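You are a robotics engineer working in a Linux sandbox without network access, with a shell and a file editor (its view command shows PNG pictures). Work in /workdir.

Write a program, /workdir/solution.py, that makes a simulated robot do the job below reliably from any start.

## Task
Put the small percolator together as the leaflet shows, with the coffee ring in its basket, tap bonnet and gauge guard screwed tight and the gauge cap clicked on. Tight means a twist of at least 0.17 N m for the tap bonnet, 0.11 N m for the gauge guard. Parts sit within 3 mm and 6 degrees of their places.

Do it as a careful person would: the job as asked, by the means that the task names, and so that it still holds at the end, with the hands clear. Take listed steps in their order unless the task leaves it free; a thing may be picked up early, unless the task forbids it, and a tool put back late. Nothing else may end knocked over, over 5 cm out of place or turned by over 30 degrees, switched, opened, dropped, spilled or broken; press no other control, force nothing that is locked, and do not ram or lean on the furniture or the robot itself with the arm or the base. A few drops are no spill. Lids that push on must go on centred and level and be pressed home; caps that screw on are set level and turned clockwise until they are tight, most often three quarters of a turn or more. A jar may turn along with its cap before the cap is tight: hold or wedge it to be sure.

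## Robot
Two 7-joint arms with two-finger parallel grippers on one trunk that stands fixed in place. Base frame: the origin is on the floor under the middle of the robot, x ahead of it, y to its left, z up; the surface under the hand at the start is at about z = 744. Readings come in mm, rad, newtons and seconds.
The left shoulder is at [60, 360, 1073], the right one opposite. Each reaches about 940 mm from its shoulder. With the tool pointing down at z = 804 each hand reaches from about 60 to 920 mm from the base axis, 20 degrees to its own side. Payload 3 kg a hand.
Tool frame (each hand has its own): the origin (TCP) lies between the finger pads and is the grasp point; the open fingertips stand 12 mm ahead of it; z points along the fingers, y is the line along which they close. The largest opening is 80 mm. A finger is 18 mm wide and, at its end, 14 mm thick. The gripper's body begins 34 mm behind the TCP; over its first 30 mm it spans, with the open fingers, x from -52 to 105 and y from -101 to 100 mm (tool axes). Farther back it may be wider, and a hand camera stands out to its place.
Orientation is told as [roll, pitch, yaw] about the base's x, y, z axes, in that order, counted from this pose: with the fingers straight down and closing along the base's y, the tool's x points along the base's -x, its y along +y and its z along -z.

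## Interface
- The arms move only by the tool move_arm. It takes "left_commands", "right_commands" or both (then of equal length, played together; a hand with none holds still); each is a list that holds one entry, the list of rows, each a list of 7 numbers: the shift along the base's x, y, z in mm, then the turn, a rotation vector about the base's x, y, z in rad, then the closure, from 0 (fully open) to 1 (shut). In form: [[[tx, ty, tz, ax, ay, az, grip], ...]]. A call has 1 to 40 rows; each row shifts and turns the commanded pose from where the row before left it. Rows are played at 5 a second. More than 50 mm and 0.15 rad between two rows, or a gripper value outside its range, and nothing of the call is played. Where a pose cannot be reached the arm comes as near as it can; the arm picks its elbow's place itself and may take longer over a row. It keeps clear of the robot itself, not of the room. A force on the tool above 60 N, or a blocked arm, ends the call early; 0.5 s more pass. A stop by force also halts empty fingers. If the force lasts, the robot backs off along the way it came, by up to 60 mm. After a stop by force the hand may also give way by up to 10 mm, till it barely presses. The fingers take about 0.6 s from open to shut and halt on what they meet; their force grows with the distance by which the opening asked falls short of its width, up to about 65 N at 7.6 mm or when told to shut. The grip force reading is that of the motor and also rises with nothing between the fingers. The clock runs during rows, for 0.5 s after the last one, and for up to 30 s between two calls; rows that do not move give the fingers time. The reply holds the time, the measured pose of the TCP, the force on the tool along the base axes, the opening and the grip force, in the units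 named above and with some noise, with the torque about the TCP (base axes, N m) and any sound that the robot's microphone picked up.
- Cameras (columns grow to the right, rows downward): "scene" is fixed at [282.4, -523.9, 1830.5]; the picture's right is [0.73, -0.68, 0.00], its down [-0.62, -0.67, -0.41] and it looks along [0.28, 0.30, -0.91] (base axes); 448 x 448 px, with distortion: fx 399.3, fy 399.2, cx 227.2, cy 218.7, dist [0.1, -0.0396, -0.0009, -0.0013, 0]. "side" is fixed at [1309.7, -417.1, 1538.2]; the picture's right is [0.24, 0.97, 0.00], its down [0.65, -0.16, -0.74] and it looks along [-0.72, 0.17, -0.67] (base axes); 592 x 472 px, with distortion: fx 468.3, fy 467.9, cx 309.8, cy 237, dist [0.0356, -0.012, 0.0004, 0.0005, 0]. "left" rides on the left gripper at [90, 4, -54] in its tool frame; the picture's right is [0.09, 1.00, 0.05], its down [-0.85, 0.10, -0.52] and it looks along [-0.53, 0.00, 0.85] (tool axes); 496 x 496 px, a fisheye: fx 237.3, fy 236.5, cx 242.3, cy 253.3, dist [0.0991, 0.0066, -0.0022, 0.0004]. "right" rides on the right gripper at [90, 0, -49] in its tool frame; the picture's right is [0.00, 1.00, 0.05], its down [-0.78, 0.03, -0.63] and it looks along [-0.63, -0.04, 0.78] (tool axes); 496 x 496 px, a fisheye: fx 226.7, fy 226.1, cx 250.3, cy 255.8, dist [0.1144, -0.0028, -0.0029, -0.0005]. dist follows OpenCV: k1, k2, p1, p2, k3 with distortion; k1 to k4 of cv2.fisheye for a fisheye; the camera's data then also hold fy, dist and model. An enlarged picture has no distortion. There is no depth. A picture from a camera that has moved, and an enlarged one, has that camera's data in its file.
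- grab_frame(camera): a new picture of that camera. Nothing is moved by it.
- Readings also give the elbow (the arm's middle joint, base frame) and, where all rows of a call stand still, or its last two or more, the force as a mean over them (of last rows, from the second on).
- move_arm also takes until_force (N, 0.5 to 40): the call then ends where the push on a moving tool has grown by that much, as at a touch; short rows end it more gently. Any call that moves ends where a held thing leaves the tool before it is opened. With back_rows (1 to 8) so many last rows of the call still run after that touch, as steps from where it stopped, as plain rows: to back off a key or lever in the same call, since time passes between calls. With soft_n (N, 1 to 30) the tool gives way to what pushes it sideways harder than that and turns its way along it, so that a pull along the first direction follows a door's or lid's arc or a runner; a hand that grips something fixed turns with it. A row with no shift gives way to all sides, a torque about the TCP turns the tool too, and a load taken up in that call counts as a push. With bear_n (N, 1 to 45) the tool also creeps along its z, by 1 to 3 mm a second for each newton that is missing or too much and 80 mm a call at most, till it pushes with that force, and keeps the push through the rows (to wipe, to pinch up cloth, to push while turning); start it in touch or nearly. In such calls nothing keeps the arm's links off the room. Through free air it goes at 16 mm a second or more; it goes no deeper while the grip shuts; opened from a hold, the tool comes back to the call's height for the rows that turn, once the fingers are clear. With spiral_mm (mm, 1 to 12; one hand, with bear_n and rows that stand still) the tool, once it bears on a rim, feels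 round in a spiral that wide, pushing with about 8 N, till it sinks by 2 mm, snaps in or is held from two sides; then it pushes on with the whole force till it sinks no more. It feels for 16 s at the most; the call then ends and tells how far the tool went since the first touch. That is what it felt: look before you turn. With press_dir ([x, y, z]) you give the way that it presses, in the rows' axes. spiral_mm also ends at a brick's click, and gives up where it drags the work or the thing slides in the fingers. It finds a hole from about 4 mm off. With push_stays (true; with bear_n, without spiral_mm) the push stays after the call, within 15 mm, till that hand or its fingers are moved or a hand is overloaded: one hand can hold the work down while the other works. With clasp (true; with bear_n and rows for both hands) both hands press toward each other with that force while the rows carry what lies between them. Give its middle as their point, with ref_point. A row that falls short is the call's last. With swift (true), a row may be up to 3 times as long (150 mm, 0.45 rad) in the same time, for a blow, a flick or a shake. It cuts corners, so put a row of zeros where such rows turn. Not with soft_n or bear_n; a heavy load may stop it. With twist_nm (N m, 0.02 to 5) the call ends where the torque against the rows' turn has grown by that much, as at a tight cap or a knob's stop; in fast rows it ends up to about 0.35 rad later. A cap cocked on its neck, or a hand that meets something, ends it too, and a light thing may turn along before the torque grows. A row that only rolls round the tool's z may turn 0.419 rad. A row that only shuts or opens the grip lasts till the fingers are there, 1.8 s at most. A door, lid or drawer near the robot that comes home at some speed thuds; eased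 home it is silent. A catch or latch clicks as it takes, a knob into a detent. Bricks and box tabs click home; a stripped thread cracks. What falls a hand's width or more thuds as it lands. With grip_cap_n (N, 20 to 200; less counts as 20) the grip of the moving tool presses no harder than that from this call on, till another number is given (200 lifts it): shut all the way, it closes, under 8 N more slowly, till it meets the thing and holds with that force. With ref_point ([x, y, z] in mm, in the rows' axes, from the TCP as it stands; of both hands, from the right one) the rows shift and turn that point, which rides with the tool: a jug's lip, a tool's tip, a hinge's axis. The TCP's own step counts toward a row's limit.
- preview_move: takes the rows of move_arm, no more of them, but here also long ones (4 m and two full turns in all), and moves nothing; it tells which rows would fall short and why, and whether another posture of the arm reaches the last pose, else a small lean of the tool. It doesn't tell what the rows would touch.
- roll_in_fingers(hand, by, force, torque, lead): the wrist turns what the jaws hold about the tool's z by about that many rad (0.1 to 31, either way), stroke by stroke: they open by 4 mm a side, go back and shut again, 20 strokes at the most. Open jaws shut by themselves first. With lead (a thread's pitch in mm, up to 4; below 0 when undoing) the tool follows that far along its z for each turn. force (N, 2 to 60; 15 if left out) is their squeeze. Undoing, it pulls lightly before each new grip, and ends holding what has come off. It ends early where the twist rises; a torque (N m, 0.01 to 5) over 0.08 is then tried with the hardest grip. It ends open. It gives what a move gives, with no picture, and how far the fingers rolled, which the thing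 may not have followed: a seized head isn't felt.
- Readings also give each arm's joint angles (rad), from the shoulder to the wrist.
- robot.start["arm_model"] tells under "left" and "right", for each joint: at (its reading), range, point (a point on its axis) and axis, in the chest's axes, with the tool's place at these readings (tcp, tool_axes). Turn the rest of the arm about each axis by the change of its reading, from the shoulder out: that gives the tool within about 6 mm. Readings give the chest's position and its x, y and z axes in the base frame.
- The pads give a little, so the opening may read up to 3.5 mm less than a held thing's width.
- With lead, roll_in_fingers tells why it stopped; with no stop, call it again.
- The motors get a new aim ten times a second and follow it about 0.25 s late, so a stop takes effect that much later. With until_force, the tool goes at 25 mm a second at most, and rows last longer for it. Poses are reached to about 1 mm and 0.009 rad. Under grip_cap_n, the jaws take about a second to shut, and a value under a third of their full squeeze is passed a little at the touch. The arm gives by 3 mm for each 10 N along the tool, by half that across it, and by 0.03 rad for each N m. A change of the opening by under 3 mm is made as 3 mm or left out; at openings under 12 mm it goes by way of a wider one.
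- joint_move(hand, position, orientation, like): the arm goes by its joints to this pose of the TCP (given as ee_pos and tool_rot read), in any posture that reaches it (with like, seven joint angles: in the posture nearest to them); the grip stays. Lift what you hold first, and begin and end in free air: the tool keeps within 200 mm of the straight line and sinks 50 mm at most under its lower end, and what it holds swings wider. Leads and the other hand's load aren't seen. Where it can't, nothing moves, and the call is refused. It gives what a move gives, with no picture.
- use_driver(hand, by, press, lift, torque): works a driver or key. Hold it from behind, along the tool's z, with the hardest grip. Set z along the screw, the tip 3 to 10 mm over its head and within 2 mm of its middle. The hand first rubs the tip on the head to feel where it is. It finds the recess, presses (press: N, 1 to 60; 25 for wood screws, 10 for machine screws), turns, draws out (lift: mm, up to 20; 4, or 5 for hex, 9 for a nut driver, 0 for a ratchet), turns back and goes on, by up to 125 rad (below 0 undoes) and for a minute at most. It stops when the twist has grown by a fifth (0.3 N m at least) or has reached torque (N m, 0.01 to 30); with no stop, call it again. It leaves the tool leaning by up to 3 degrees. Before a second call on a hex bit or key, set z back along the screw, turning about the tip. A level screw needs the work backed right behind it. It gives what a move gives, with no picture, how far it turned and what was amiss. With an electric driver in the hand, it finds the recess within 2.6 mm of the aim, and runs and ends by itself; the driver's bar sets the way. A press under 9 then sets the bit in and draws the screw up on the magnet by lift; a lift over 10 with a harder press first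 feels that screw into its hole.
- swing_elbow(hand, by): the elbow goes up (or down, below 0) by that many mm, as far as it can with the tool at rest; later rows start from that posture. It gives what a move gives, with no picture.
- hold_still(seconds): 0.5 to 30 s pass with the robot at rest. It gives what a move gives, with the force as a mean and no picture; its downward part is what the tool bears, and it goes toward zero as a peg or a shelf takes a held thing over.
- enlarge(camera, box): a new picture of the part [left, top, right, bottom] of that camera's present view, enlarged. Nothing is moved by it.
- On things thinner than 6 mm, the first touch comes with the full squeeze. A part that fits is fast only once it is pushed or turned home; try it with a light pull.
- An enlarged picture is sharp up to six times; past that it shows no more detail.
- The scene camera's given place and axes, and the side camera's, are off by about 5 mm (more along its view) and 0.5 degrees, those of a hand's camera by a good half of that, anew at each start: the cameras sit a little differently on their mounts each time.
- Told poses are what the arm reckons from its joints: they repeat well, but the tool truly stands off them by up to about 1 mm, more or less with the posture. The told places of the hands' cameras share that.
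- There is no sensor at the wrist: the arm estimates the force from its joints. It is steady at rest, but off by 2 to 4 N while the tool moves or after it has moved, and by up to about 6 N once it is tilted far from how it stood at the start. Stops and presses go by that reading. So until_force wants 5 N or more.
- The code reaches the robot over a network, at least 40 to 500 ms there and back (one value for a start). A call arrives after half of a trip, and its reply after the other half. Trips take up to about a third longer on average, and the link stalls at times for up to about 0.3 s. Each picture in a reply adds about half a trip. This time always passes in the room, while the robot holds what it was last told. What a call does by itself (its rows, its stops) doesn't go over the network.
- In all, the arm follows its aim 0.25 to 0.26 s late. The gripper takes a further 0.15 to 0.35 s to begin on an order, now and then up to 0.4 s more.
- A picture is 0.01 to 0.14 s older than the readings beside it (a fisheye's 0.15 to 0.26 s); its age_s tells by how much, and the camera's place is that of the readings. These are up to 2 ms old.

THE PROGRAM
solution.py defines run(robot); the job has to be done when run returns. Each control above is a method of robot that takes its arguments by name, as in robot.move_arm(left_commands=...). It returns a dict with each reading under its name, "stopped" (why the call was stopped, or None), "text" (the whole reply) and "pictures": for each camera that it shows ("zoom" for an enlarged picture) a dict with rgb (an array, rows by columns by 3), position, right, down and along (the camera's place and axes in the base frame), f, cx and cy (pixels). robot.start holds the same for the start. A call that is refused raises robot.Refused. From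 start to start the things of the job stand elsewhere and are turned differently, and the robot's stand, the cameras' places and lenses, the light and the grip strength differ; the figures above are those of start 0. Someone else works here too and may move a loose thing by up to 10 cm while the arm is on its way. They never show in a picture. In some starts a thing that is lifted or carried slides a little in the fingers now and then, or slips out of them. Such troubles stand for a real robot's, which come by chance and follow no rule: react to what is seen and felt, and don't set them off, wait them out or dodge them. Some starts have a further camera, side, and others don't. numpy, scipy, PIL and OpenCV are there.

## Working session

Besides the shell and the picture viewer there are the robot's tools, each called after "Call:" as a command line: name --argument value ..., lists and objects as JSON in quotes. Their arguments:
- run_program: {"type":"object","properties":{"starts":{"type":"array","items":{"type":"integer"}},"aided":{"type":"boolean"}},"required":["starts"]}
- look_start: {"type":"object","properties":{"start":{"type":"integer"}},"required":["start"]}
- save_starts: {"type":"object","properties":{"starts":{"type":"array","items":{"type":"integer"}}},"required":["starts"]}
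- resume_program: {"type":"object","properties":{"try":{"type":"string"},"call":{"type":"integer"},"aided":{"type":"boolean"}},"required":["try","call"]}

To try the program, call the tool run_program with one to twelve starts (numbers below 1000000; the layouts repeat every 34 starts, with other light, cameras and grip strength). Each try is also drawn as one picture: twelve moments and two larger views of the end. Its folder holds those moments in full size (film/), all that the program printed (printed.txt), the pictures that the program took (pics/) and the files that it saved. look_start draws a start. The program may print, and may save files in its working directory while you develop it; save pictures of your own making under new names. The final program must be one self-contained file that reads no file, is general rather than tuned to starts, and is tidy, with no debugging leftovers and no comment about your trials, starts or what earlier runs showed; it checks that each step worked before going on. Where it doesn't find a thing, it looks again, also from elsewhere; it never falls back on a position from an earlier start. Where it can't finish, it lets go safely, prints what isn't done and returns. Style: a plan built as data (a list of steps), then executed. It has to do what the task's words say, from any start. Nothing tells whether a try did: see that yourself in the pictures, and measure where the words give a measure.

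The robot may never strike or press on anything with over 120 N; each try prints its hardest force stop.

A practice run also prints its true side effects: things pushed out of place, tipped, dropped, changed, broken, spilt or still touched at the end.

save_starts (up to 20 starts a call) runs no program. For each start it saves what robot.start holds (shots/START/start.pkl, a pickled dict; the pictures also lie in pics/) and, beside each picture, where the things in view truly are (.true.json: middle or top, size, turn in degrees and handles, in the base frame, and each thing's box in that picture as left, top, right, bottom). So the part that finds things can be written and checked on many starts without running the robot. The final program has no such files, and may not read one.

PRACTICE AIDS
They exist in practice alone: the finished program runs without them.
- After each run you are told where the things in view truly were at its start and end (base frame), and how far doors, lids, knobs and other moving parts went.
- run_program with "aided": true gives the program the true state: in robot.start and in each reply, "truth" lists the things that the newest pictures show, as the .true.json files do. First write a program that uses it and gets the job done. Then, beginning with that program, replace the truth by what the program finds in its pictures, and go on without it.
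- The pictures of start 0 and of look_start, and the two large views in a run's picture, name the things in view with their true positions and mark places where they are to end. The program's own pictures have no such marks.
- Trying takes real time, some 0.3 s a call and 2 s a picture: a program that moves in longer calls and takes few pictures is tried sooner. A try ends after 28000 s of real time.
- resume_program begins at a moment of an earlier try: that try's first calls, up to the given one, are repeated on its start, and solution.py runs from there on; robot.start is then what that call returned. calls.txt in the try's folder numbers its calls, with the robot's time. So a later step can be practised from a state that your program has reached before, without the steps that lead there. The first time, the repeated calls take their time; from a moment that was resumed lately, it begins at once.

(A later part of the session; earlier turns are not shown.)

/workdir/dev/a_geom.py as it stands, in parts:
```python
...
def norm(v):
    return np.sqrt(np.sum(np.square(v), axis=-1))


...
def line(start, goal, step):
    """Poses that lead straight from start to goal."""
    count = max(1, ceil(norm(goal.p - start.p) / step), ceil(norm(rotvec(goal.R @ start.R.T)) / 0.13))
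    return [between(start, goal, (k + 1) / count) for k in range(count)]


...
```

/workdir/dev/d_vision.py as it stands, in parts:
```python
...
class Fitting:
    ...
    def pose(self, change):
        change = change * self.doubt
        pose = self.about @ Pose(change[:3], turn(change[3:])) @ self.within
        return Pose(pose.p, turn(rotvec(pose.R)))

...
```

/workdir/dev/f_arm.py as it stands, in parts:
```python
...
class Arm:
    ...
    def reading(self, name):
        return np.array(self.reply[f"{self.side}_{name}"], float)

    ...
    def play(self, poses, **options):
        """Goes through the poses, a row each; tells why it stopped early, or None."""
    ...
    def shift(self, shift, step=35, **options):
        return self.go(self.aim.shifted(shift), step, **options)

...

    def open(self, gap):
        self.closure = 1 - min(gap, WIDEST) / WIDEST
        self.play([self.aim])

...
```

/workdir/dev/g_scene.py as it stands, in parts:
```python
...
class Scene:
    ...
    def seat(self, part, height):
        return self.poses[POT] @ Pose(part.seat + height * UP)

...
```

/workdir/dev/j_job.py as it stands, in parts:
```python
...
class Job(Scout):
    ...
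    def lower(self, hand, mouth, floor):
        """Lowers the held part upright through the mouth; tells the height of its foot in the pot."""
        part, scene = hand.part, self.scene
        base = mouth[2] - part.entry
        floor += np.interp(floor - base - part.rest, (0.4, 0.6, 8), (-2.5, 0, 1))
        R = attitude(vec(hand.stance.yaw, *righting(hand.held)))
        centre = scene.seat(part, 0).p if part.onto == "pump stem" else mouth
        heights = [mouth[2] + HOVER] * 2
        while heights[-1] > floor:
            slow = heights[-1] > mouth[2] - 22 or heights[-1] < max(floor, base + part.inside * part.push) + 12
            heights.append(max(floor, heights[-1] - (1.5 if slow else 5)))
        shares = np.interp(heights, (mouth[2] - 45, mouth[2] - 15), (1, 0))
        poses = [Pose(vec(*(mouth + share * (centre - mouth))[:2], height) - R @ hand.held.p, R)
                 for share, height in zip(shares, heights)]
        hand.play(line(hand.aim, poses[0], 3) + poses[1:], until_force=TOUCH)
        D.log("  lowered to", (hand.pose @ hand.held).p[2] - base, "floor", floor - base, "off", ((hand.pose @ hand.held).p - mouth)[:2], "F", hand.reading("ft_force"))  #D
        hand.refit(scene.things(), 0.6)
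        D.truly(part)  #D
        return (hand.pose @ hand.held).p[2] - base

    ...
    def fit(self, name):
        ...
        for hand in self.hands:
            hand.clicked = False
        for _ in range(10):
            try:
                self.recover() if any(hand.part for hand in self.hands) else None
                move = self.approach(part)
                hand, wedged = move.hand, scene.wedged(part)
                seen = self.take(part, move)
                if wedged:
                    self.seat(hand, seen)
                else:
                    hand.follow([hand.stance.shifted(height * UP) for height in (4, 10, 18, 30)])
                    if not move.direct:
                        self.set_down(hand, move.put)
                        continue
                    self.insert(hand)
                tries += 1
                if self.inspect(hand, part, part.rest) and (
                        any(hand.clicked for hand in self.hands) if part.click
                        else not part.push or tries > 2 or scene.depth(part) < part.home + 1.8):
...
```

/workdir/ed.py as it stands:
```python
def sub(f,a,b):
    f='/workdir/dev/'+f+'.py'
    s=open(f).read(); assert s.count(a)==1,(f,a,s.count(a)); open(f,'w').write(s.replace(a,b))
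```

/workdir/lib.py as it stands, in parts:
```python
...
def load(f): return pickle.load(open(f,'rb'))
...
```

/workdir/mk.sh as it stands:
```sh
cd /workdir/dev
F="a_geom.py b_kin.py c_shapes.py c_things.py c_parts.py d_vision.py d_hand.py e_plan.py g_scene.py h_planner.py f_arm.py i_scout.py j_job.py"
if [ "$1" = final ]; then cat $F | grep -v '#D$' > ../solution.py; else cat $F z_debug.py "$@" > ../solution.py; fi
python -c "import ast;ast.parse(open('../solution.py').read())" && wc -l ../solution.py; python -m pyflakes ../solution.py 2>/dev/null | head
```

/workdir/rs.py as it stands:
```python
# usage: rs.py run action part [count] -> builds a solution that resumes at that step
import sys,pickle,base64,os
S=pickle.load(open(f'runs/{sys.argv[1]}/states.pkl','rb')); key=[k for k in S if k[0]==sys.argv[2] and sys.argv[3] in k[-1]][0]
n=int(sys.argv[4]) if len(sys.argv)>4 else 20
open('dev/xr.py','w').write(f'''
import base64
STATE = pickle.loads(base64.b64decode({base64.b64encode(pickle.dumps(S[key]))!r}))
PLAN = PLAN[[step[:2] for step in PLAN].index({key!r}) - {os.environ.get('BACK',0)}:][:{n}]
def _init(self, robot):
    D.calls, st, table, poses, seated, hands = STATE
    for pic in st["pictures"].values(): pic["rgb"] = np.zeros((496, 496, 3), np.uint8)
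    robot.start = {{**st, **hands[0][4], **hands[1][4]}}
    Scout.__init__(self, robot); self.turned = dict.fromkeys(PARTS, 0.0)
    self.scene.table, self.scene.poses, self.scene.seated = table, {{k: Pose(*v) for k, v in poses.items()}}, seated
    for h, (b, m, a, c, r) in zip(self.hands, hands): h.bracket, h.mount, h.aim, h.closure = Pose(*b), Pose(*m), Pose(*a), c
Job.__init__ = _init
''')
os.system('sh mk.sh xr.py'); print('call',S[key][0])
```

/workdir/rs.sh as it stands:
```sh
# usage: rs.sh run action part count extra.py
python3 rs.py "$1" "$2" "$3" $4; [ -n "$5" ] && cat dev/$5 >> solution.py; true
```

```bash
cd /workdir && cat > tr2.py <<'EOF'
import pickle, sys, re, os
import numpy as np
for run in sys.argv[1:]:
    if not os.path.exists(run + "/debug.pkl"): continue
    steps = [(int(l.split()[0]), l.split("STEP")[1].strip()) for l in open(run + "/log.txt") if " STEP " in l]
    try: views, fits = pickle.load(open(run + "/debug.pkl", "rb"))
    except Exception: continue
    t0 = [c for c, s in steps if "spreader" in s]
    if not t0: continue
    last, out = None, []
    for k, v in views.items():
        T = {t["name"]: t for t in v[4] or []}
        if "coffee basket" in T and "coffee filter ring" in T and k >= t0[0] - 3:
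            d = np.array(T["coffee filter ring"]["centre"][:2]) - T["coffee basket"]["centre"][:2]
            if last is None or np.linalg.norm(d - last) > 2.1:
                out.append("%d %s %s" % (k, [s for c, s in steps if c < k][-1][4:], d)); last = d
    if len(out) > 1: print(run[5:], *out)
    else: print(run[5:], "-", end="; ")
EOF
python3 tr2.py runs/04[0-9]* runs/05[0-9]* runs/065* 2>&1 | sed 's/[0-9]*_start[0-9]* -; /./g' | cut -c1-250
```

```text
...........042_start35 149 coffee ring [-1. -1.] 218 lid [-2.  1.]
.........047_start102 164 coffee ring [-1.  1.] 278 seat cup [-4.  3.]
047_start103 204 coffee ring [0. 0.] 396 bonnet [1. 2.]
...........051_start110 148 coffee ring [0. 0.] 577 gauge cap [3. 2.] 580 gauge cap [2. 5.] 582 gauge cap [-2.  3.]
..........................065_start150 167 coffee ring [0. 0.] 491 w gauge guard 0.11 [2. 1.]
....065_start155 206 e coffee ring [-2. -2.] 233 spreader plate [7. 0.]
```

```bash
cd /workdir && sed -n 228,234p runs/065_start155/calls.txt; cat > solution.py <<'EOF'
import numpy as np
def brief(r, tag):
    t = [(x["name"][:10], x["centre"], x["yaw"], x["tilt"]) for x in r.get("truth") or [] if x["name"] in ("coffee basket", "coffee filter ring", "spreader plate", "small percolator")]
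    print(tag, r.get("right_ee_pos"), r.get("right_ft_force"), r.get("right_finger_gap"), r.get("stopped"), [l for l in r["text"].split("\n") if "heard" in l or "sound" in l], str(t).replace(".0", "").replace(", ", " "))
def run(robot):
    brief(robot.start, "start")
    c = 1 - (27 + 9) / 80
    r = robot.move_arm(right_commands=[[[0, 0, 0, 0, 0, 0, c]]]); brief(r, "open"); print(r["right_tool_rot"])
    brief(robot.grab_frame(camera="right"), "pic")
    for k in range(3):
        r = robot.move_arm(right_commands=[[[0, 0, 12, 0, 0, 0, c]]])
        brief(r, "up")
    brief(robot.grab_frame(camera="right"), "pic")
EOF
grep -n "RELEASE" dev/*.py | grep "=" | head -3
```

```text
228 362.2 s enlarge
229 367.8 s move_arm
230 368.1 s enlarge
231 369.9 s move_arm
232 371.1 s move_arm
233 371.5 s enlarge
234 371.8 s enlarge
dev/e_plan.py:6:RELEASE = 8.0   # the fingers open by this much to let go
dev/h_planner.py:88:        fingers = finger_points(part.width, part.width + RELEASE)
```

Call:
resume_program --try "065_start155" --call 230 --aided true

```text
start 155: the program ran to its end; ended at 373 s after 6 calls; force stops 0; side effects: none; picture: runs/067_start155/film.png
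truly, at the start (base frame, mm): pump stem middle [794.0, 68.0, 812.0], turned 96.0 degrees; stem spring middle [738.0, -5.0, 745.0], turned 95.0 degrees; coffee basket middle [714.0, 171.0, 761.0], turned -76.0 degrees; coffee filter ring middle [606.0, -471.0, 746.0], turned -18.0 degrees; spreader plate middle [626.0, 31.0, 745.0], turned 170.0 degrees; percolator lid middle [745.0, -563.0, 760.0], turned -177.0 degrees; tap seat cup middle [831.0, 208.0, 752.0], turned 95.0 degrees; tap spring middle [603.0, 160.0, 744.0], turned 128.0 degrees; sight tube middle [679.0, -417.0, 800.0], turned -16.0 degrees; tap bonnet middle [552.0, 179.0, 765.0], turned -104.0 degrees; gauge guard middle [778.0, -407.0, 799.0], turned 105.0 degrees; gauge cap middle [602.0, -615.0, 749.0], turned -76.0 degrees; small percolator middle [678.0, -182.0, 845.0], turned -111.0 degrees; basket tray middle [673.0, 102.0, 739.0], turned -85.0 degrees; lid tray middle [688.0, -516.0, 745.0], turned -84.0 degrees
truly, at the end (base frame, mm): pump stem middle [704.0, -191.0, 870.0], turned 96.0 degrees; stem spring middle [704.0, -191.0, 874.0], turned -173.0 degrees; coffee basket middle [704.0, -191.0, 906.0], turned -120.0 degrees; coffee filter ring middle [702.0, -193.0, 894.0], turned -46.0 degrees; spreader plate middle [704.0, -190.0, 933.0], turned 170.0 degrees; percolator lid middle [745.0, -563.0, 760.0], turned -177.0 degrees; tap seat cup middle [831.0, 208.0, 752.0], turned 95.0 degrees; tap spring middle [603.0, 160.0, 744.0], turned 128.0 degrees; sight tube middle [679.0, -417.0, 800.0], turned -16.0 degrees; tap bonnet middle [552.0, 179.0, 765.0], turned -104.0 degrees; gauge guard middle [778.0, -407.0, 799.0], turned 105.0 degrees; gauge cap middle [603.0, -615.0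, 749.0], turned -76.0 degrees; small percolator middle [678.0, -182.0, 845.0], turned -111.0 degrees; basket tray middle [673.0, 102.0, 739.0], turned -85.0 degrees; lid tray middle [688.0, -516.0, 745.0], turned -84.0 degrees
start [703.5, -190.6, 942.4] [0.3, 0.5, 4.2] 26.2 None [] [('coffee bas' [704 -191 906] -120 0) ('coffee fil' [702 -193 894] -46 0) ('spreader p' [704 -190 933] 170 0) ('small perc' [678 -182 845] -111 0)]
open [703.5, -190.7, 942.5] [0.6, 0.2, 0.0] 36.1 None [] [('coffee bas' [704 -191 906] -120 0) ('coffee fil' [702 -193 894] -46 0) ('spreader p' [704 -190 933] 170 0) ('small perc' [678 -182 845] -111 0)]
[0.002, -0.139, 0.52]
pic None None None None [] [('coffee bas' [704 -191 906] -120 0) ('coffee fil' [702 -193 894] -46 0) ('spreader p' [704 -190 933] 170 0) ('small perc' [678 -182 845] -111 0)]
up [703.2, -190.6, 951.7] [-0.2, 0.9, -0.1] 36.1 None [] [('coffee bas' [704 -191 906] -120 0) ('coffee fil' [702 -193 894] -46 0) ('spreader p' [704 -190 933] 170 0) ('small perc' [678 -182 845] -111 0)]
up [702.9, -190.5, 964.2] [0.4, -0.7, 0.0] 36.1 None [] [('coffee bas' [704 -191 906] -120 0) ('coffee fil' [702 -193 894] -46 0) ('spreader p' [704 -190 933] 170 0) ('small perc' [678 -182 845] -111 0)]
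up [703.2, -190.7, 975.6] [0.1, -0.8, -0.6] 36.1 None [] [('coffee bas' [704 -191 906] -120 0) ('coffee fil' [702 -193 894] -46 0) ('spreader p' [704 -190 933] 170 0) ('small perc' [678 -182 845] -111 0)]
pic None None None None [] [('coffee bas' [704 -191 906] -120 0) ('coffee fil' [702 -193 894] -46 0) ('spreader p' [704 -190 933] 170 0) ('small perc' [678 -182 845] -111 0)]
```

```bash
cd /workdir && cat > solution.py <<'EOF'
import numpy as np
def brief(r, tag):
    t = [(x["name"][:10], x["centre"], x["yaw"], x["tilt"]) for x in r.get("truth") or [] if x["name"] in ("coffee basket", "coffee filter ring", "spreader plate", "small percolator", "stem spring")]
    print(tag, r.get("right_ee_pos"), r.get("right_ft_force"), r.get("right_finger_gap"), r.get("stopped"), [l for l in r["text"].split("\n") if "heard" in l or "sound" in l], str(t).replace(".0", "").replace(", ", " "))
def run(robot):
    brief(robot.start, "start")
    c = 1 - (27 + 8) / 80
    r = robot.move_arm(right_commands=[[[0, 0, 10, 0, 0, 0, c]] * 3])
    brief(r, "up")
    brief(robot.grab_frame(camera="right"), "pic")
EOF
```

```text
(no output)
```

Call:
resume_program --try "065_start155" --call 231 --aided true

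```text
start 155: the program ran to its end; ended at 371 s after 2 calls; force stops 0; side effects: none; picture: runs/068_start155/film.png
truly, at the start (base frame, mm): pump stem middle [794.0, 68.0, 812.0], turned 96.0 degrees; stem spring middle [738.0, -5.0, 745.0], turned 95.0 degrees; coffee basket middle [714.0, 171.0, 761.0], turned -76.0 degrees; coffee filter ring middle [606.0, -471.0, 746.0], turned -18.0 degrees; spreader plate middle [626.0, 31.0, 745.0], turned 170.0 degrees; percolator lid middle [745.0, -563.0, 760.0], turned -177.0 degrees; tap seat cup middle [831.0, 208.0, 752.0], turned 95.0 degrees; tap spring middle [603.0, 160.0, 744.0], turned 128.0 degrees; sight tube middle [679.0, -417.0, 800.0], turned -16.0 degrees; tap bonnet middle [552.0, 179.0, 765.0], turned -104.0 degrees; gauge guard middle [778.0, -407.0, 799.0], turned 105.0 degrees; gauge cap middle [602.0, -615.0, 749.0], turned -76.0 degrees; small percolator middle [678.0, -182.0, 845.0], turned -111.0 degrees; basket tray middle [673.0, 102.0, 739.0], turned -85.0 degrees; lid tray middle [688.0, -516.0, 745.0], turned -84.0 degrees
truly, at the end (base frame, mm): pump stem middle [703.0, -192.0, 870.0], turned 97.0 degrees; coffee basket middle [703.0, -192.0, 906.0], turned -118.0 degrees; spreader plate middle [702.0, -191.0, 933.0], turned 170.0 degrees; percolator lid middle [745.0, -563.0, 760.0], turned -177.0 degrees; tap seat cup middle [831.0, 208.0, 752.0], turned 95.0 degrees; tap spring middle [603.0, 160.0, 744.0], turned 128.0 degrees; sight tube middle [679.0, -417.0, 800.0], turned -16.0 degrees; tap bonnet middle [552.0, 179.0, 765.0], turned -104.0 degrees; gauge guard middle [778.0, -407.0, 799.0], turned 105.0 degrees; gauge cap middle [603.0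, -615.0, 749.0], turned -76.0 degrees; small percolator middle [678.0, -182.0, 845.0], turned -111.0 degrees; basket tray middle [673.0, 102.0, 739.0], turned -85.0 degrees; lid tray middle [688.0, -516.0, 745.0], turned -84.0 degrees
start [703.4, -190.7, 942.5] [0.6, 0.1, 0.2] 35.0 None [] [('coffee bas' [703 -192 906] -118 0) ('spreader p' [702 -191 933] 170 0) ('small perc' [678 -182 845] -111 0)]
up [702.9, -190.6, 970.1] [1.0, 1.3, 0.4] 35.0 None [] [('coffee bas' [703 -192 906] -118 0) ('spreader p' [702 -191 933] 170 0) ('small perc' [678 -182 845] -111 0)]
pic None None None None [] [('coffee bas' [703 -192 906] -118 0) ('spreader p' [702 -191 933] 170 0) ('small perc' [678 -182 845] -111 0)]
```

```bash
cd /workdir && cp -r dev dev_old10 && python3 - <<'EOF'
from ed import sub
sub('j_job', '''        hand.play(line(hand.aim, poses[0], 3) + poses[1:], until_force=TOUCH)
''', '''        if not hand.play(line(hand.aim, poses[0], 3) + poses[1:], until_force=TOUCH):
            hand.ease(poses[-1])
''')
sub('f_arm', '''    def open(self, gap):
''', '''    def ease(self, goal):
        """Takes off the push that is left where something has held the hand up short of this goal."""
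        if (short := self.pose.p[2] - goal.p[2]) > 1.5:
            self.shift(min(short - 0.7, 3) * UP)

    def tug(self):
        """Pulls lightly at what the fingers hold; tells whether it stays where it is."""
        low = self.pose.p[2]
        self.shift(3.5 * UP, 1)
        risen = self.pose.p[2] - low
        D.log("  TUG", risen, self.reading("ft_force"))  #D
        self.shift(-3.5 * UP, 1)
        return risen < 0.8

    def open(self, gap):
''')
sub('j_job', '''                if wedged:
                    self.seat(hand, seen)
''', '''                if wedged:
                    hand.clicked |= part.click and hand.tug()
                    self.seat(hand, seen)
''')
EOF
grep -n "def wedged" -A8 dev/g_scene.py; sh rs.sh 065_start153 fit "gauge cap" 1
```

```text
50:    def wedged(self, part):
51-        return part.push and part.name in self.poses and self.depth(part) < part.inside
52-
53-    def off_trays(self, points):
54-        """How far each point lies outside the nearest tray."""
55-        return np.min([np.full(len(points), np.inf)] + [np.abs(self.poses[name].into(points)[:, :2]).max(1) - 138
56-                                                        for name in TRAYS if name in self.poses], 0)
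57-
58-    def off_table(self, points):
2538 ../solution.py
call 571
```

```bash
cd /workdir && cat > dev/x10.py <<'EOF'
_ask = Arm.ask
def ask(self, control, **k):
    before = self.clicked
    r = _ask(self, control, **k); self.clicked = before
    return r
Arm.ask = ask
EOF
sh rs.sh 065_start153 fit "gauge cap" 1 x10.py
```

```text
2538 ../solution.py
call 571
```

Call:
resume_program --try "065_start153" --call 571 --aided true

```text
start 153: the program ran to its end; ended at 1312 s after 79 calls; force stops 0; side effects: none; picture: runs/069_start153/film.png
truly, at the start (base frame, mm): pump stem middle [738.0, 148.0, 820.0], turned 48.0 degrees; stem spring middle [667.0, 106.0, 753.0], turned 72.0 degrees; coffee basket middle [661.0, 231.0, 769.0], turned -77.0 degrees; coffee filter ring middle [632.0, -411.0, 754.0], turned 44.0 degrees; spreader plate middle [559.0, 126.0, 753.0], turned -115.0 degrees; percolator lid middle [764.0, -483.0, 768.0], turned 125.0 degrees; tap seat cup middle [551.0, 302.0, 764.0], turned -116.0 degrees; tap spring middle [519.0, 310.0, 752.0], turned 135.0 degrees; sight tube middle [717.0, -376.0, 808.0], turned 138.0 degrees; tap bonnet middle [553.0, 231.0, 761.0], turned -2.0 degrees; gauge guard middle [793.0, -332.0, 807.0], turned -152.0 degrees; gauge cap middle [598.0, -530.0, 757.0], turned -106.0 degrees; basket tray middle [619.0, 186.0, 747.0], turned -88.0 degrees; small percolator middle [713.0, -179.0, 853.0], turned -95.0 degrees
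truly, at the end (base frame, mm): pump stem middle [738.0, -183.0, 878.0], turned 51.0 degrees; stem spring middle [739.0, -183.0, 882.0], turned 76.0 degrees; coffee basket middle [739.0, -183.0, 914.0], turned -89.0 degrees; coffee filter ring middle [739.0, -184.0, 901.0], turned -28.0 degrees; spreader plate middle [738.0, -183.0, 940.0], turned -112.0 degrees; percolator lid middle [738.0, -183.0, 981.0], turned 129.0 degrees; tap seat cup middle [609.0, -180.0, 834.0], turned -146.0 degrees; tap spring middle [609.0, -179.0, 838.0], turned -146.0 degrees; sight tube middle [659.0, -272.0, 894.0], turned 139.0 degrees; tap bonnet middle [609.0, -179.0, 858.0], turned 153.0 degrees; gauge guard middle [659.0, -272.0, 885.0], turned -167.0 degrees; gauge cap middle [659.0, -272.0, 952.0], turned -91.0 degrees
```

```bash
cd /workdir && grep "lowered\|TUG\|pressed\|heard\|SEATED\|END\|TROUBLE" runs/069_start153/log.txt | cut -c1-200
```

```text
 590 1191    > move_arm None heard: snap
 591 1192   lowered to 199.59 floor 197.0 off [0.34 0.35] F [0.2 0.7 3.1]
 598 1207   pressed 18 short 0.5 -0.5 0.2 F [-6.2 -1.1 18.2]
 599 1210   pressed 32 short 0.4 -0.3 0.2 F [-10.8  -2.   32.7]
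 600 1212   pressed 45 short 0.4 -0.2 0.3 F [-12.3  -3.6  43.6]
 602 1217   pressed 51 short 0.5 -0.2 0.3 F [-14.7  -4.1  50.6]
 606 1223   NOT SEATED
 614 1237    > move_arm None heard: pop
 614 1237   TUG 3.9 [-1.3  1.2 -1.2]
 621 1252    > move_arm None heard: snap
 621 1252   pressed 18 short 0.5 -1.0 0.7 F [-6.  -1.1 18.2]
 622 1255   pressed 32 short 0.4 -0.9 0.7 F [-9.3 -0.8 32.3]
 623 1258   pressed 45 short 0.4 -0.7 0.7 F [-15.3  -2.9  45.9]
 625 1262   pressed 51 short 0.3 -0.7 0.8 F [-14.2  -3.8  51.3]
 629 1268   NOT SEATED
 637 1282   TUG 0.0 [ 0.1  1.7 -7.8]
 644 1298   pressed 18 short 0.5 -0.4 -0.1 F [-5.7  0.3 19. ]
 650 1312 END
```

```bash
cd /workdir && sh mk.sh final && grep -n "D\.\|pickle\|open(\"\|truth" solution.py | head; sed -n 1,40p solution.py; python3 - <<'EOF'
import ast, re, collections
src = open('/workdir/solution.py').read()
tree = ast.parse(src)
names = collections.Counter(re.findall(r"[A-Za-z_][A-Za-z_0-9]*", src))
for node in ast.walk(tree):
    if isinstance(node, (ast.FunctionDef, ast.ClassDef)) and names[node.name] < 2 and not node.name.startswith("__"): print("unused def", node.name)
    if isinstance(node, (ast.Import, ast.ImportFrom)):
        for a in node.names:
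            if names[a.asname or a.name] < 2: print("unused import", a.name)
for node in tree.body:
    if isinstance(node, ast.Assign):
        for t in ast.walk(node.targets[0]):
            if isinstance(t, ast.Name) and names[t.id] < 2: print("unused const", t.id)
# unused locals / args
for fn in ast.walk(tree):
    if isinstance(fn, ast.FunctionDef):
        stores = {n.id for n in ast.walk(fn) if isinstance(n, ast.Name) and isinstance(n.ctx, ast.Store)} | {a.arg for a in fn.args.args}
        loads = {n.id for n in ast.walk(fn) if isinstance(n, ast.Name) and isinstance(n.ctx, ast.Load)}
        for n in stores - loads - {"_", "self"}: print("unused local", fn.name, n)
print("max line", max(map(len, src.split("\n"))))
EOF
```

```text
2406 ../solution.py
"""Puts the small percolator together as its leaflet shows.

Lengths are in mm and angles in rad. A part's frame has its origin in the middle of its
foot and its z along its axis; the pot's x points at the tap.
"""
import re
import time
from contextlib import contextmanager, nullcontext, suppress
from copy import copy
from dataclasses import dataclass, field, replace
from functools import cached_property, lru_cache, partial
from itertools import islice
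from math import atan2, ceil, cos, pi, radians as rad, sin

import cv2
import numpy as np
from scipy.spatial import cKDTree
from scipy.spatial.transform import Rotation


class Trouble(Exception):
    """Something did not work; the text says what."""


class PotGone(Trouble):
    """The pot has to be sought anew."""


class OutOfReach(Trouble):
    """A place cannot be looked at."""


class DeadEnd(Trouble):
    """A trouble that trying again does not mend."""


# ---------------------------------------------------------------- geometry

UP = np.array([0.0, 0.0, 1.0])
TOOL_DOWN = np.diag([-1.0, 1.0, -1.0])
unused local edges eye
unused local edges eye
unused local cuts eye
unused local edges eye
max line 137
```

```bash
cd /workdir && grep -n "time\.\|print(" solution.py | cut -c1-170; grep -n -i "start [0-9]\|trial\|earlier run\|debug\|TODO" solution.py | head; cp solution.py final_v1.py
```

```text
1553:            time.sleep(0.25)  # a picture is that much older than its readings
2242:        print(f"Not quite done: the {name} is not seen to lie in the middle.")
2266:        print(f"Not quite done: the {name} is not seen to stand straight.")
2347:            print(f"Not quite done: the {part.name} was not felt to be tight.")
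2404:            print(f"Stopped: {trouble}. Not done: " + ", ".join(" ".join(step[:2]) for step in PLAN[index:]))
```

Call:
run_program --starts '[2026,2027,2028,2029,2030,2031,2032]' --aided false

```text
start 2026: the program ran to its end; ended at 238 s after 201 calls; force stops 0; side effects: none; picture: runs/070_start2026/film.png
truly, at the start (base frame, mm): pump stem middle [767.0, 5.0, 818.0], turned 159.0 degrees; stem spring middle [704.0, 0.0, 751.0], turned 7.0 degrees; coffee basket middle [742.0, 160.0, 767.0], turned -171.0 degrees; coffee filter ring middle [590.0, -448.0, 752.0], turned 141.0 degrees; spreader plate middle [612.0, 49.0, 751.0], turned -66.0 degrees; percolator lid middle [676.0, -587.0, 766.0], turned 54.0 degrees; tap seat cup middle [597.0, 241.0, 758.0], turned 1.0 degrees; tap spring middle [522.0, -59.0, 746.0], turned -129.0 degrees; sight tube middle [693.0, -453.0, 806.0], turned 10.0 degrees; tap bonnet middle [555.0, 153.0, 771.0], turned 178.0 degrees; gauge guard middle [768.0, -448.0, 805.0], turned 48.0 degrees; gauge cap middle [520.0, -542.0, 755.0], turned -56.0 degrees; small percolator middle [656.0, -179.0, 851.0], turned -141.0 degrees; basket tray middle [674.0, 86.0, 745.0], turned -88.0 degrees
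truly, at the end (base frame, mm): pump stem middle [642.0, -215.0, 871.0], turned 154.0 degrees; stem spring middle [704.0, 0.0, 751.0], turned 7.0 degrees; coffee basket middle [742.0, 160.0, 767.0], turned -171.0 degrees; coffee filter ring middle [590.0, -448.0, 752.0], turned 141.0 degrees; spreader plate middle [612.0, 49.0, 751.0], turned -66.0 degrees; percolator lid middle [676.0, -587.0, 766.0], turned 54.0 degrees; tap seat cup middle [597.0, 241.0, 758.0], turned 1.0 degrees; tap spring middle [522.0, -59.0, 746.0], turned -129.0 degrees; sight tube middle [693.0, -453.0, 806.0], turned 10.0 degrees; tap bonnet middle [555.0, 153.0, 771.0], turned 178.0 degrees; gauge guard middle [768.0, -448.0, 805.0], turned 48.0 degrees; gauge cap middle [520.0, -542.0, 755.0], turned -56.0 degrees
Stopped: the pump stem does not sit right and cannot be reached. Not done: fit pump stem, fit stem spring, fit basket, fit coffee ring, slide coffee ring, fit spreader plate, fit lid, fit seat cup, plumb seat cup, fit tap spring, fit bonnet, screw bonnet, fit gauge guard, screw gauge guard, fit sight tube, fit gauge cap

start 2027: the program ran to its end; ended at 1009 s after 653 calls; force stops 0; side effects: none; picture: runs/070_start2027/film.png
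truly, at the start (base frame, mm): pump stem middle [854.0, 22.0, 811.0], turned 142.0 degrees; stem spring middle [823.0, 128.0, 744.0], turned -63.0 degrees; coffee basket middle [888.0, 190.0, 760.0], turned 87.0 degrees; coffee filter ring middle [461.0, -232.0, 745.0], turned 180.0 degrees; spreader plate middle [720.0, 147.0, 744.0], turned 120.0 degrees; percolator lid middle [495.0, -403.0, 759.0], turned -58.0 degrees; tap seat cup middle [791.0, 386.0, 751.0], turned 65.0 degrees; tap spring middle [692.0, 299.0, 739.0], turned -106.0 degrees; sight tube middle [553.0, -262.0, 799.0], turned 135.0 degrees; tap bonnet middle [739.0, 306.0, 764.0], turned 30.0 degrees; gauge guard middle [617.0, -323.0, 798.0], turned -141.0 degrees; gauge cap middle [363.0, -314.0, 748.0], turned 35.0 degrees; small percolator middle [666.0, -118.0, 844.0], turned -129.0 degrees; lid tray middle [477.0, -341.0, 744.0], turned -128.0 degrees
truly, at the end (base frame, mm): pump stem middle [679.0, -130.0, 869.0], turned 144.0 degrees; stem spring middle [680.0, -130.0, 873.0], turned -89.0 degrees; coffee basket middle [680.0, -130.0, 905.0], turned 94.0 degrees; coffee filter ring middle [678.0, -133.0, 893.0], turned 142.0 degrees; spreader plate middle [680.0, -130.0, 932.0], turned 126.0 degrees; percolator lid middle [678.0, -129.0, 973.0], turned -56.0 degrees; tap seat cup middle [574.0, -53.0, 825.0], turned 21.0 degrees; tap spring middle [574.0, -53.0, 829.0], turned -103.0 degrees; sight tube middle [563.0, -158.0, 885.0], turned 135.0 degrees; tap bonnet middle [574.0, -52.0, 849.0], turned 17.0 degrees; gauge guard middle [563.0, -157.0, 877.0], turned -142.0 degrees; gauge cap middle [563.0, -157.0, 943.0], turned 35.0 degrees

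start 2028: the program ran to its end; ended at 1446 s after 688 calls; force stops 0; side effects: none; picture: runs/070_start2028/film.png
truly, at the start (base frame, mm): pump stem middle [781.0, 60.0, 821.0], turned -171.0 degrees; stem spring middle [805.0, 129.0, 754.0], turned 28.0 degrees; coffee basket middle [741.0, 214.0, 770.0], turned 80.0 degrees; coffee filter ring middle [598.0, -367.0, 755.0], turned 43.0 degrees; spreader plate middle [633.0, 105.0, 754.0], turned -127.0 degrees; percolator lid middle [717.0, -459.0, 769.0], turned -63.0 degrees; tap seat cup middle [589.0, 268.0, 765.0], turned 50.0 degrees; tap spring middle [716.0, 308.0, 749.0], turned 135.0 degrees; sight tube middle [686.0, -344.0, 809.0], turned 18.0 degrees; tap bonnet middle [579.0, 224.0, 774.0], turned 154.0 degrees; gauge guard middle [770.0, -328.0, 808.0], turned -53.0 degrees; gauge cap middle [573.0, -504.0, 758.0], turned 13.0 degrees; small percolator middle [788.0, -128.0, 854.0], turned -107.0 degrees; lid tray middle [670.0, -427.0, 754.0], turned -91.0 degrees; basket tray middle [689.0, 144.0, 748.0], turned -89.0 degrees
truly, at the end (base frame, mm): pump stem middle [812.0, -136.0, 879.0], turned -172.0 degrees; stem spring middle [812.0, -135.0, 883.0], turned 29.0 degrees; coffee basket middle [812.0, -136.0, 915.0], turned 82.0 degrees; coffee filter ring middle [813.0, -136.0, 903.0], turned 45.0 degrees; spreader plate middle [813.0, -135.0, 942.0], turned -126.0 degrees; percolator lid middle [811.0, -137.0, 983.0], turned -63.0 degrees; tap seat cup middle [687.0, -100.0, 835.0], turned 46.0 degrees; tap spring middle [688.0, -100.0, 839.0], turned 33.0 degrees; sight tube middle [713.0, -201.0, 895.0], turned 18.0 degrees; tap bonnet middle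 [688.0, -99.0, 859.0], turned 154.0 degrees; gauge guard middle [713.0, -201.0, 887.0], turned -53.0 degrees; gauge cap middle [713.0, -201.0, 954.0], turned 14.0 degrees

start 2029: the program ran to its end; ended at 1129 s after 643 calls; force stops 0; side effects: none; picture: runs/070_start2029/film.png
truly, at the start (base frame, mm): pump stem middle [740.0, -135.0, 825.0], turned 157.0 degrees; stem spring middle [587.0, 108.0, 758.0], turned 169.0 degrees; coffee basket middle [733.0, -1.0, 775.0], turned -95.0 degrees; coffee filter ring middle [494.0, -482.0, 759.0], turned 161.0 degrees; spreader plate middle [607.0, -81.0, 758.0], turned 40.0 degrees; percolator lid middle [594.0, -607.0, 774.0], turned 42.0 degrees; tap seat cup middle [621.0, 19.0, 769.0], turned 76.0 degrees; tap spring middle [741.0, 122.0, 753.0], turned -45.0 degrees; sight tube middle [610.0, -474.0, 814.0], turned -150.0 degrees; tap bonnet middle [579.0, 43.0, 766.0], turned 54.0 degrees; gauge guard middle [679.0, -489.0, 813.0], turned -38.0 degrees; gauge cap middle [432.0, -584.0, 762.0], turned 73.0 degrees; small percolator middle [643.0, -302.0, 859.0], turned -103.0 degrees; lid tray middle [559.0, -565.0, 758.0], turned -103.0 degrees; basket tray middle [667.0, -35.0, 752.0], turned -100.0 degrees
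truly, at the end (base frame, mm): pump stem middle [668.0, -309.0, 883.0], turned 156.0 degrees; stem spring middle [668.0, -310.0, 887.0], turned 164.0 degrees; coffee basket middle [669.0, -309.0, 920.0], turned -97.0 degrees; coffee filter ring middle [669.0, -309.0, 907.0], turned 74.0 degrees; spreader plate middle [669.0, -309.0, 946.0], turned 37.0 degrees; percolator lid middle [667.0, -309.0, 987.0], turned 43.0 degrees; tap seat cup middle [541.0, -279.0, 839.0], turned 91.0 degrees; tap spring middle [541.0, -279.0, 843.0], turned -120.0 degrees; sight tube middle [573.0, -379.0, 900.0], turned -151.0 degrees; tap bonnet middle [542.0, -279.0, 863.0], turned 120.0 degrees; gauge guard middle [572.0, -380.0, 891.0], turned -67.0 degrees; gauge cap middle [572.0, -380.0, 958.0], turned 88.0 degrees; lid tray middle [559.0, -565.0, 758.0], turned -103.0 degrees

start 2030: the program ran to its end; ended at 1149 s after 684 calls; force stops 0; side effects: none; picture: runs/070_start2030/film.png
truly, at the start (base frame, mm): pump stem middle [693.0, 258.0, 828.0], turned -13.0 degrees; stem spring middle [629.0, 221.0, 761.0], turned -78.0 degrees; coffee basket middle [621.0, 375.0, 777.0], turned 115.0 degrees; coffee filter ring middle [615.0, -205.0, 762.0], turned -53.0 degrees; spreader plate middle [540.0, 238.0, 761.0], turned 36.0 degrees; percolator lid middle [745.0, -280.0, 776.0], turned 52.0 degrees; tap seat cup middle [426.0, 441.0, 768.0], turned 118.0 degrees; tap spring middle [636.0, 266.0, 760.0], turned -76.0 degrees; sight tube middle [710.0, -152.0, 816.0], turned -24.0 degrees; tap bonnet middle [471.0, 338.0, 769.0], turned 100.0 degrees; gauge guard middle [776.0, -130.0, 815.0], turned -143.0 degrees; gauge cap middle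 [610.0, -304.0, 765.0], turned -170.0 degrees; basket tray middle [581.0, 312.0, 755.0], turned -72.0 degrees; small percolator middle [722.0, 57.0, 861.0], turned -103.0 degrees
truly, at the end (base frame, mm): pump stem middle [746.0, 31.0, 886.0], turned -26.0 degrees; stem spring middle [747.0, 31.0, 890.0], turned -79.0 degrees; coffee basket middle [747.0, 31.0, 922.0], turned 99.0 degrees; coffee filter ring middle [748.0, 30.0, 910.0], turned -63.0 degrees; spreader plate middle [746.0, 30.0, 949.0], turned 20.0 degrees; percolator lid middle [745.0, 33.0, 989.0], turned 36.0 degrees; tap seat cup middle [629.0, 87.0, 842.0], turned -138.0 degrees; tap spring middle [629.0, 87.0, 846.0], turned -87.0 degrees; sight tube middle [638.0, -18.0, 902.0], turned -25.0 degrees; tap bonnet middle [629.0, 88.0, 866.0], turned 105.0 degrees; gauge guard middle [638.0, -17.0, 893.0], turned -171.0 degrees; gauge cap middle [638.0, -17.0, 960.0], turned -170.0 degrees

start 2031: the program ran to its end; ended at 1082 s after 653 calls; force stops 0; side effects: none; picture: runs/070_start2031/film.png
truly, at the start (base frame, mm): pump stem middle [796.0, -68.0, 813.0], turned -119.0 degrees; stem spring middle [869.0, -115.0, 742.0], turned 65.0 degrees; coffee basket middle [792.0, 82.0, 763.0], turned -81.0 degrees; coffee filter ring middle [614.0, -483.0, 747.0], turned 47.0 degrees; spreader plate middle [659.0, 12.0, 746.0], turned -71.0 degrees; percolator lid middle [715.0, -626.0, 762.0], turned 39.0 degrees; tap seat cup middle [693.0, 125.0, 757.0], turned -98.0 degrees; tap spring middle [680.0, 164.0, 745.0], turned -22.0 degrees; sight tube middle [700.0, -501.0, 802.0], turned -66.0 degrees; tap bonnet middle [651.0, 116.0, 766.0], turned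 148.0 degrees; gauge guard middle [779.0, -487.0, 801.0], turned 165.0 degrees; gauge cap middle [545.0, -611.0, 750.0], turned -15.0 degrees; small percolator middle [753.0, -291.0, 847.0], turned -37.0 degrees; basket tray middle [730.0, 37.0, 740.0], turned -104.0 degrees
truly, at the end (base frame, mm): pump stem middle [768.0, -269.0, 871.0], turned -119.0 degrees; stem spring middle [769.0, -270.0, 875.0], turned 59.0 degrees; coffee basket middle [769.0, -269.0, 908.0], turned -42.0 degrees; coffee filter ring middle [769.0, -270.0, 895.0], turned -36.0 degrees; spreader plate middle [769.0, -268.0, 934.0], turned -38.0 degrees; percolator lid middle [770.0, -270.0, 975.0], turned 39.0 degrees; tap seat cup middle [689.0, -373.0, 827.0], turned -99.0 degrees; tap spring middle [689.0, -374.0, 831.0], turned -6.0 degrees; sight tube middle [793.0, -386.0, 888.0], turned -66.0 degrees; tap bonnet middle [689.0, -373.0, 851.0], turned 178.0 degrees; gauge guard middle [794.0, -386.0, 879.0], turned -135.0 degrees; gauge cap middle [794.0, -386.0, 945.0], turned -45.0 degrees

start 2032: the program ran to its end; ended at 887 s after 569 calls; force stops 0; side effects: none; picture: runs/070_start2032/film.png
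truly, at the start (base frame, mm): pump stem middle [812.0, -19.0, 821.0], turned 158.0 degrees; stem spring middle [736.0, -50.0, 754.0], turned -162.0 degrees; coffee basket middle [769.0, 106.0, 770.0], turned 137.0 degrees; coffee filter ring middle [508.0, -477.0, 755.0], turned -104.0 degrees; spreader plate middle [658.0, -2.0, 754.0], turned -172.0 degrees; percolator lid middle [652.0, -586.0, 769.0], turned 111.0 degrees; tap seat cup middle [661.0, 157.0, 765.0], turned -169.0 degrees; tap spring middle [611.0, 224.0, 749.0], turned 35.0 degrees; sight tube middle [633.0, -441.0, 809.0], turned -166.0 degrees; tap bonnet middle [632.0, 117.0, 774.0], turned -32.0 degrees; gauge guard middle [680.0, -442.0, 808.0], turned 161.0 degrees; gauge cap middle [482.0, -625.0, 758.0], turned -16.0 degrees; basket tray middle [717.0, 60.0, 748.0], turned -87.0 degrees; small percolator middle [667.0, -241.0, 854.0], turned -131.0 degrees; lid tray middle [594.0, -554.0, 754.0], turned -82.0 degrees
truly, at the end (base frame, mm): pump stem middle [682.0, -254.0, 879.0], turned 160.0 degrees; coffee basket middle [682.0, -254.0, 915.0], turned 124.0 degrees; coffee filter ring middle [682.0, -254.0, 902.0], turned -29.0 degrees; spreader plate middle [682.0, -254.0, 941.0], turned -171.0 degrees; percolator lid middle [682.0, -256.0, 982.0], turned 112.0 degrees; tap seat cup middle [583.0, -173.0, 835.0], turned 176.0 degrees; tap spring middle [582.0, -173.0, 839.0], turned 97.0 degrees; sight tube middle [566.0, -278.0, 895.0], turned -168.0 degrees; tap bonnet middle [582.0, -173.0, 859.0], turned -51.0 degrees; gauge guard middle [566.0, -277.0, 886.0], turned 134.0 degrees; gauge cap middle [566.0, -277.0, 953.0], turned -21.0 degrees; lid tray middle [594.0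, -553.0, 754.0], turned -83.0 degrees
```

View /workdir/runs/070_start2026/film.png

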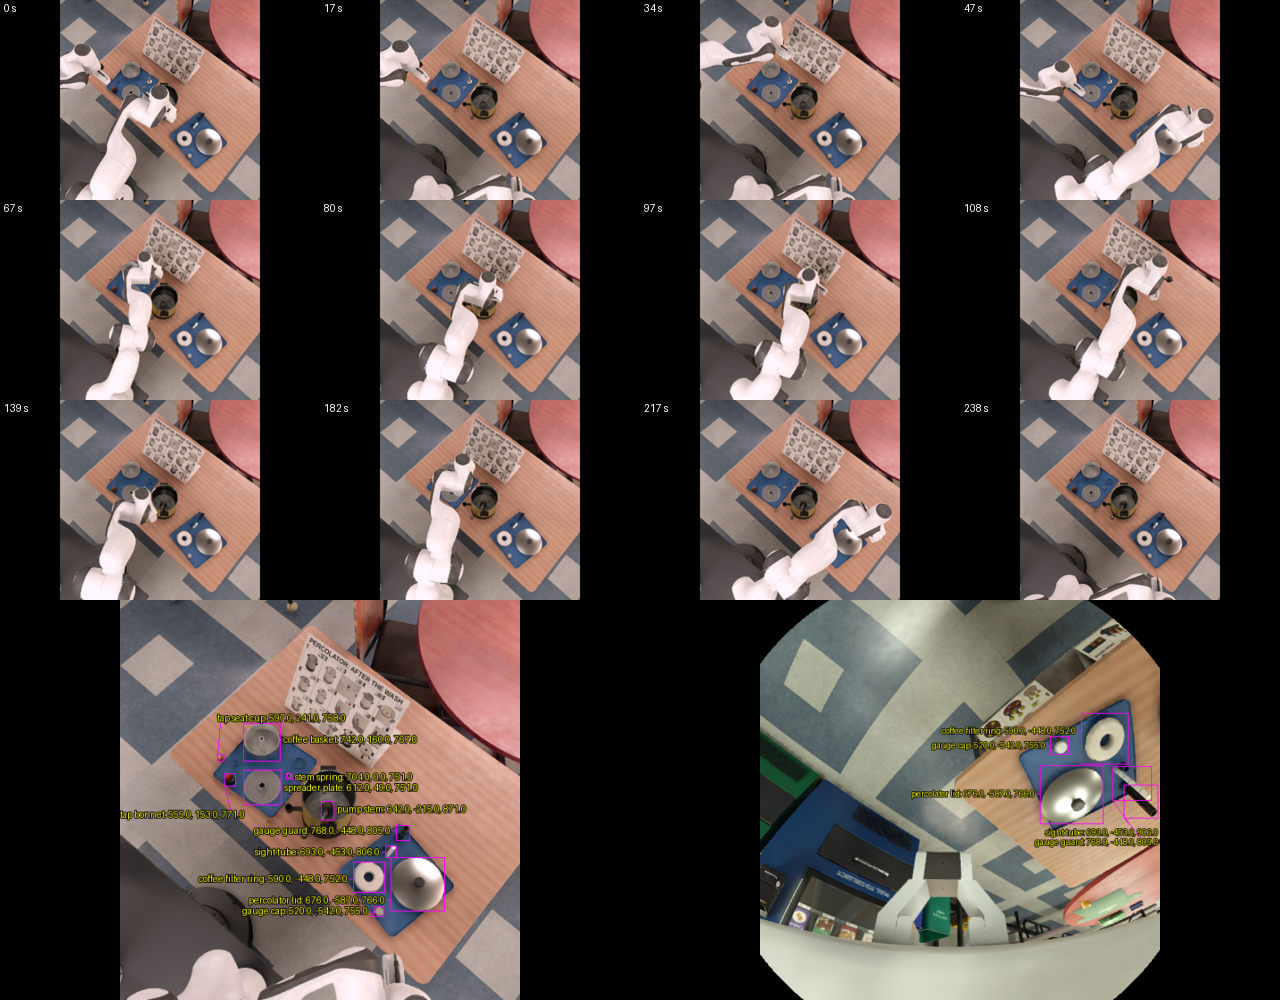

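```bash
cd /workdir; ls runs/070_start2026/pics | grep -v json | tr '\n' ' ' | cut -c1-2500; head -3 runs/070_start2026/calls.txt; sh mk.sh
```

```text
000_left.png 000_right.png 000_scene.png 000_side.png 001_zoom.png 002_zoom.png 004_zoom.png 005_zoom.png 006_left.png 007_right.png 008_zoom.png 010_zoom.png 014_zoom.png 015_left.png 016_zoom.png 018_zoom.png 019_zoom.png 020_zoom.png 021_zoom.png 022_zoom.png 023_zoom.png 024_zoom.png 026_zoom.png 027_zoom.png 028_zoom.png 029_zoom.png 030_zoom.png 031_zoom.png 032_zoom.png 037_zoom.png 038_right.png 039_zoom.png 040_zoom.png 041_zoom.png 042_zoom.png 043_zoom.png 044_zoom.png 045_zoom.png 048_left.png 049_zoom.png 055_right.png 056_zoom.png 058_zoom.png 061_zoom.png 069_zoom.png 071_zoom.png 073_right.png 075_zoom.png 076_zoom.png 077_zoom.png 078_zoom.png 079_zoom.png 080_zoom.png 081_zoom.png 082_zoom.png 083_zoom.png 084_zoom.png 085_zoom.png 086_zoom.png 087_zoom.png 089_zoom.png 092_zoom.png 093_zoom.png 094_zoom.png 098_zoom.png 099_zoom.png 100_zoom.png 101_zoom.png 102_zoom.png 103_zoom.png 104_zoom.png 107_zoom.png 109_zoom.png 110_zoom.png 111_zoom.png 112_zoom.png 113_zoom.png 114_zoom.png 117_zoom.png 119_right.png 120_zoom.png 121_zoom.png 122_zoom.png 124_zoom.png 125_zoom.png 126_zoom.png 127_zoom.png 128_zoom.png 129_zoom.png 130_zoom.png 131_zoom.png 132_zoom.png 133_zoom.png 134_zoom.png 135_zoom.png 136_zoom.png 137_zoom.png 140_zoom.png 142_zoom.png 143_zoom.png 144_zoom.png 145_zoom.png 146_zoom.png 147_zoom.png 148_zoom.png 151_zoom.png 152_zoom.png 153_zoom.png 154_zoom.png 155_zoom.png 156_zoom.png 157_zoom.png 160_right.png 161_zoom.png 162_zoom.png 163_zoom.png 164_zoom.png 165_zoom.png 166_zoom.png 167_zoom.png 168_zoom.png 169_zoom.png 170_zoom.png 171_zoom.png 172_zoom.png 173_zoom.png 174_zoom.png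 175_zoom.png 176_zoom.png 177_zoom.png 178_zoom.png 181_right.png 182_zoom.png 183_zoom.png 184_zoom.png 185_zoom.png 186_zoom.png 187_zoom.png 188_zoom.png 189_zoom.png 190_zoom.png 191_zoom.png 192_zoom.png 193_zoom.png 194_zoom.png 195_zoom.png 196_zoom.png 197_zoom.png 198_zoom.png 202_right.png 203_zoom.png 204_zoom.png 205_zoom.png 206_zoom.png 207_zoom.png 208_zoom.png 209_zoom.png 210_zoom.png 211_zoom.png 212_zoom.png 213_zoom.png 214_zoom.png 216_zoom.png 217_zoom.png 218_zoom.png 220_zoom.png 222_zoom.png 225_zoom.png 
1 0.1 s enlarge
2 0.3 s enlarge
3 1.4 s move_arm
2526 ../solution.py
```

```bash
cd /workdir && sed -n 50,72p runs/070_start2026/calls.txt | tr '\n' ';'; python3 - <<'EOF'
from PIL import Image
import glob
names = ["058_zoom", "061_zoom", "069_zoom", "071_zoom", "073_right", "075_zoom", "076_zoom", "222_zoom"]
im = Image.new("RGB", (1200, 600))
for k, n in enumerate(names):
    im.paste(Image.open(f"runs/070_start2026/pics/{n}.png").resize((300, 300)), (k % 4 * 300, k // 4 * 300))
im.save("v/a.png")
EOF
```

```text
50 67.4 s move_arm;51 67.8 s enlarge;52 69.5 s move_arm;53 70.9 s swing_elbow;54 74.8 s move_arm;55 76.0 s move_arm;56 77.7 s move_arm;57 79.5 s move_arm;58 79.9 s enlarge;59 80.5 s enlarge;60 84.8 s move_arm;61 85.2 s grab_frame;62 85.6 s enlarge;63 86.0 s enlarge;64 87.6 s enlarge;65 87.9 s enlarge;66 88.2 s enlarge;67 88.5 s enlarge;68 88.7 s enlarge;69 88.9 s enlarge;70 89.1 s enlarge;71 89.3 s enlarge;72 89.5 s enlarge;
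```

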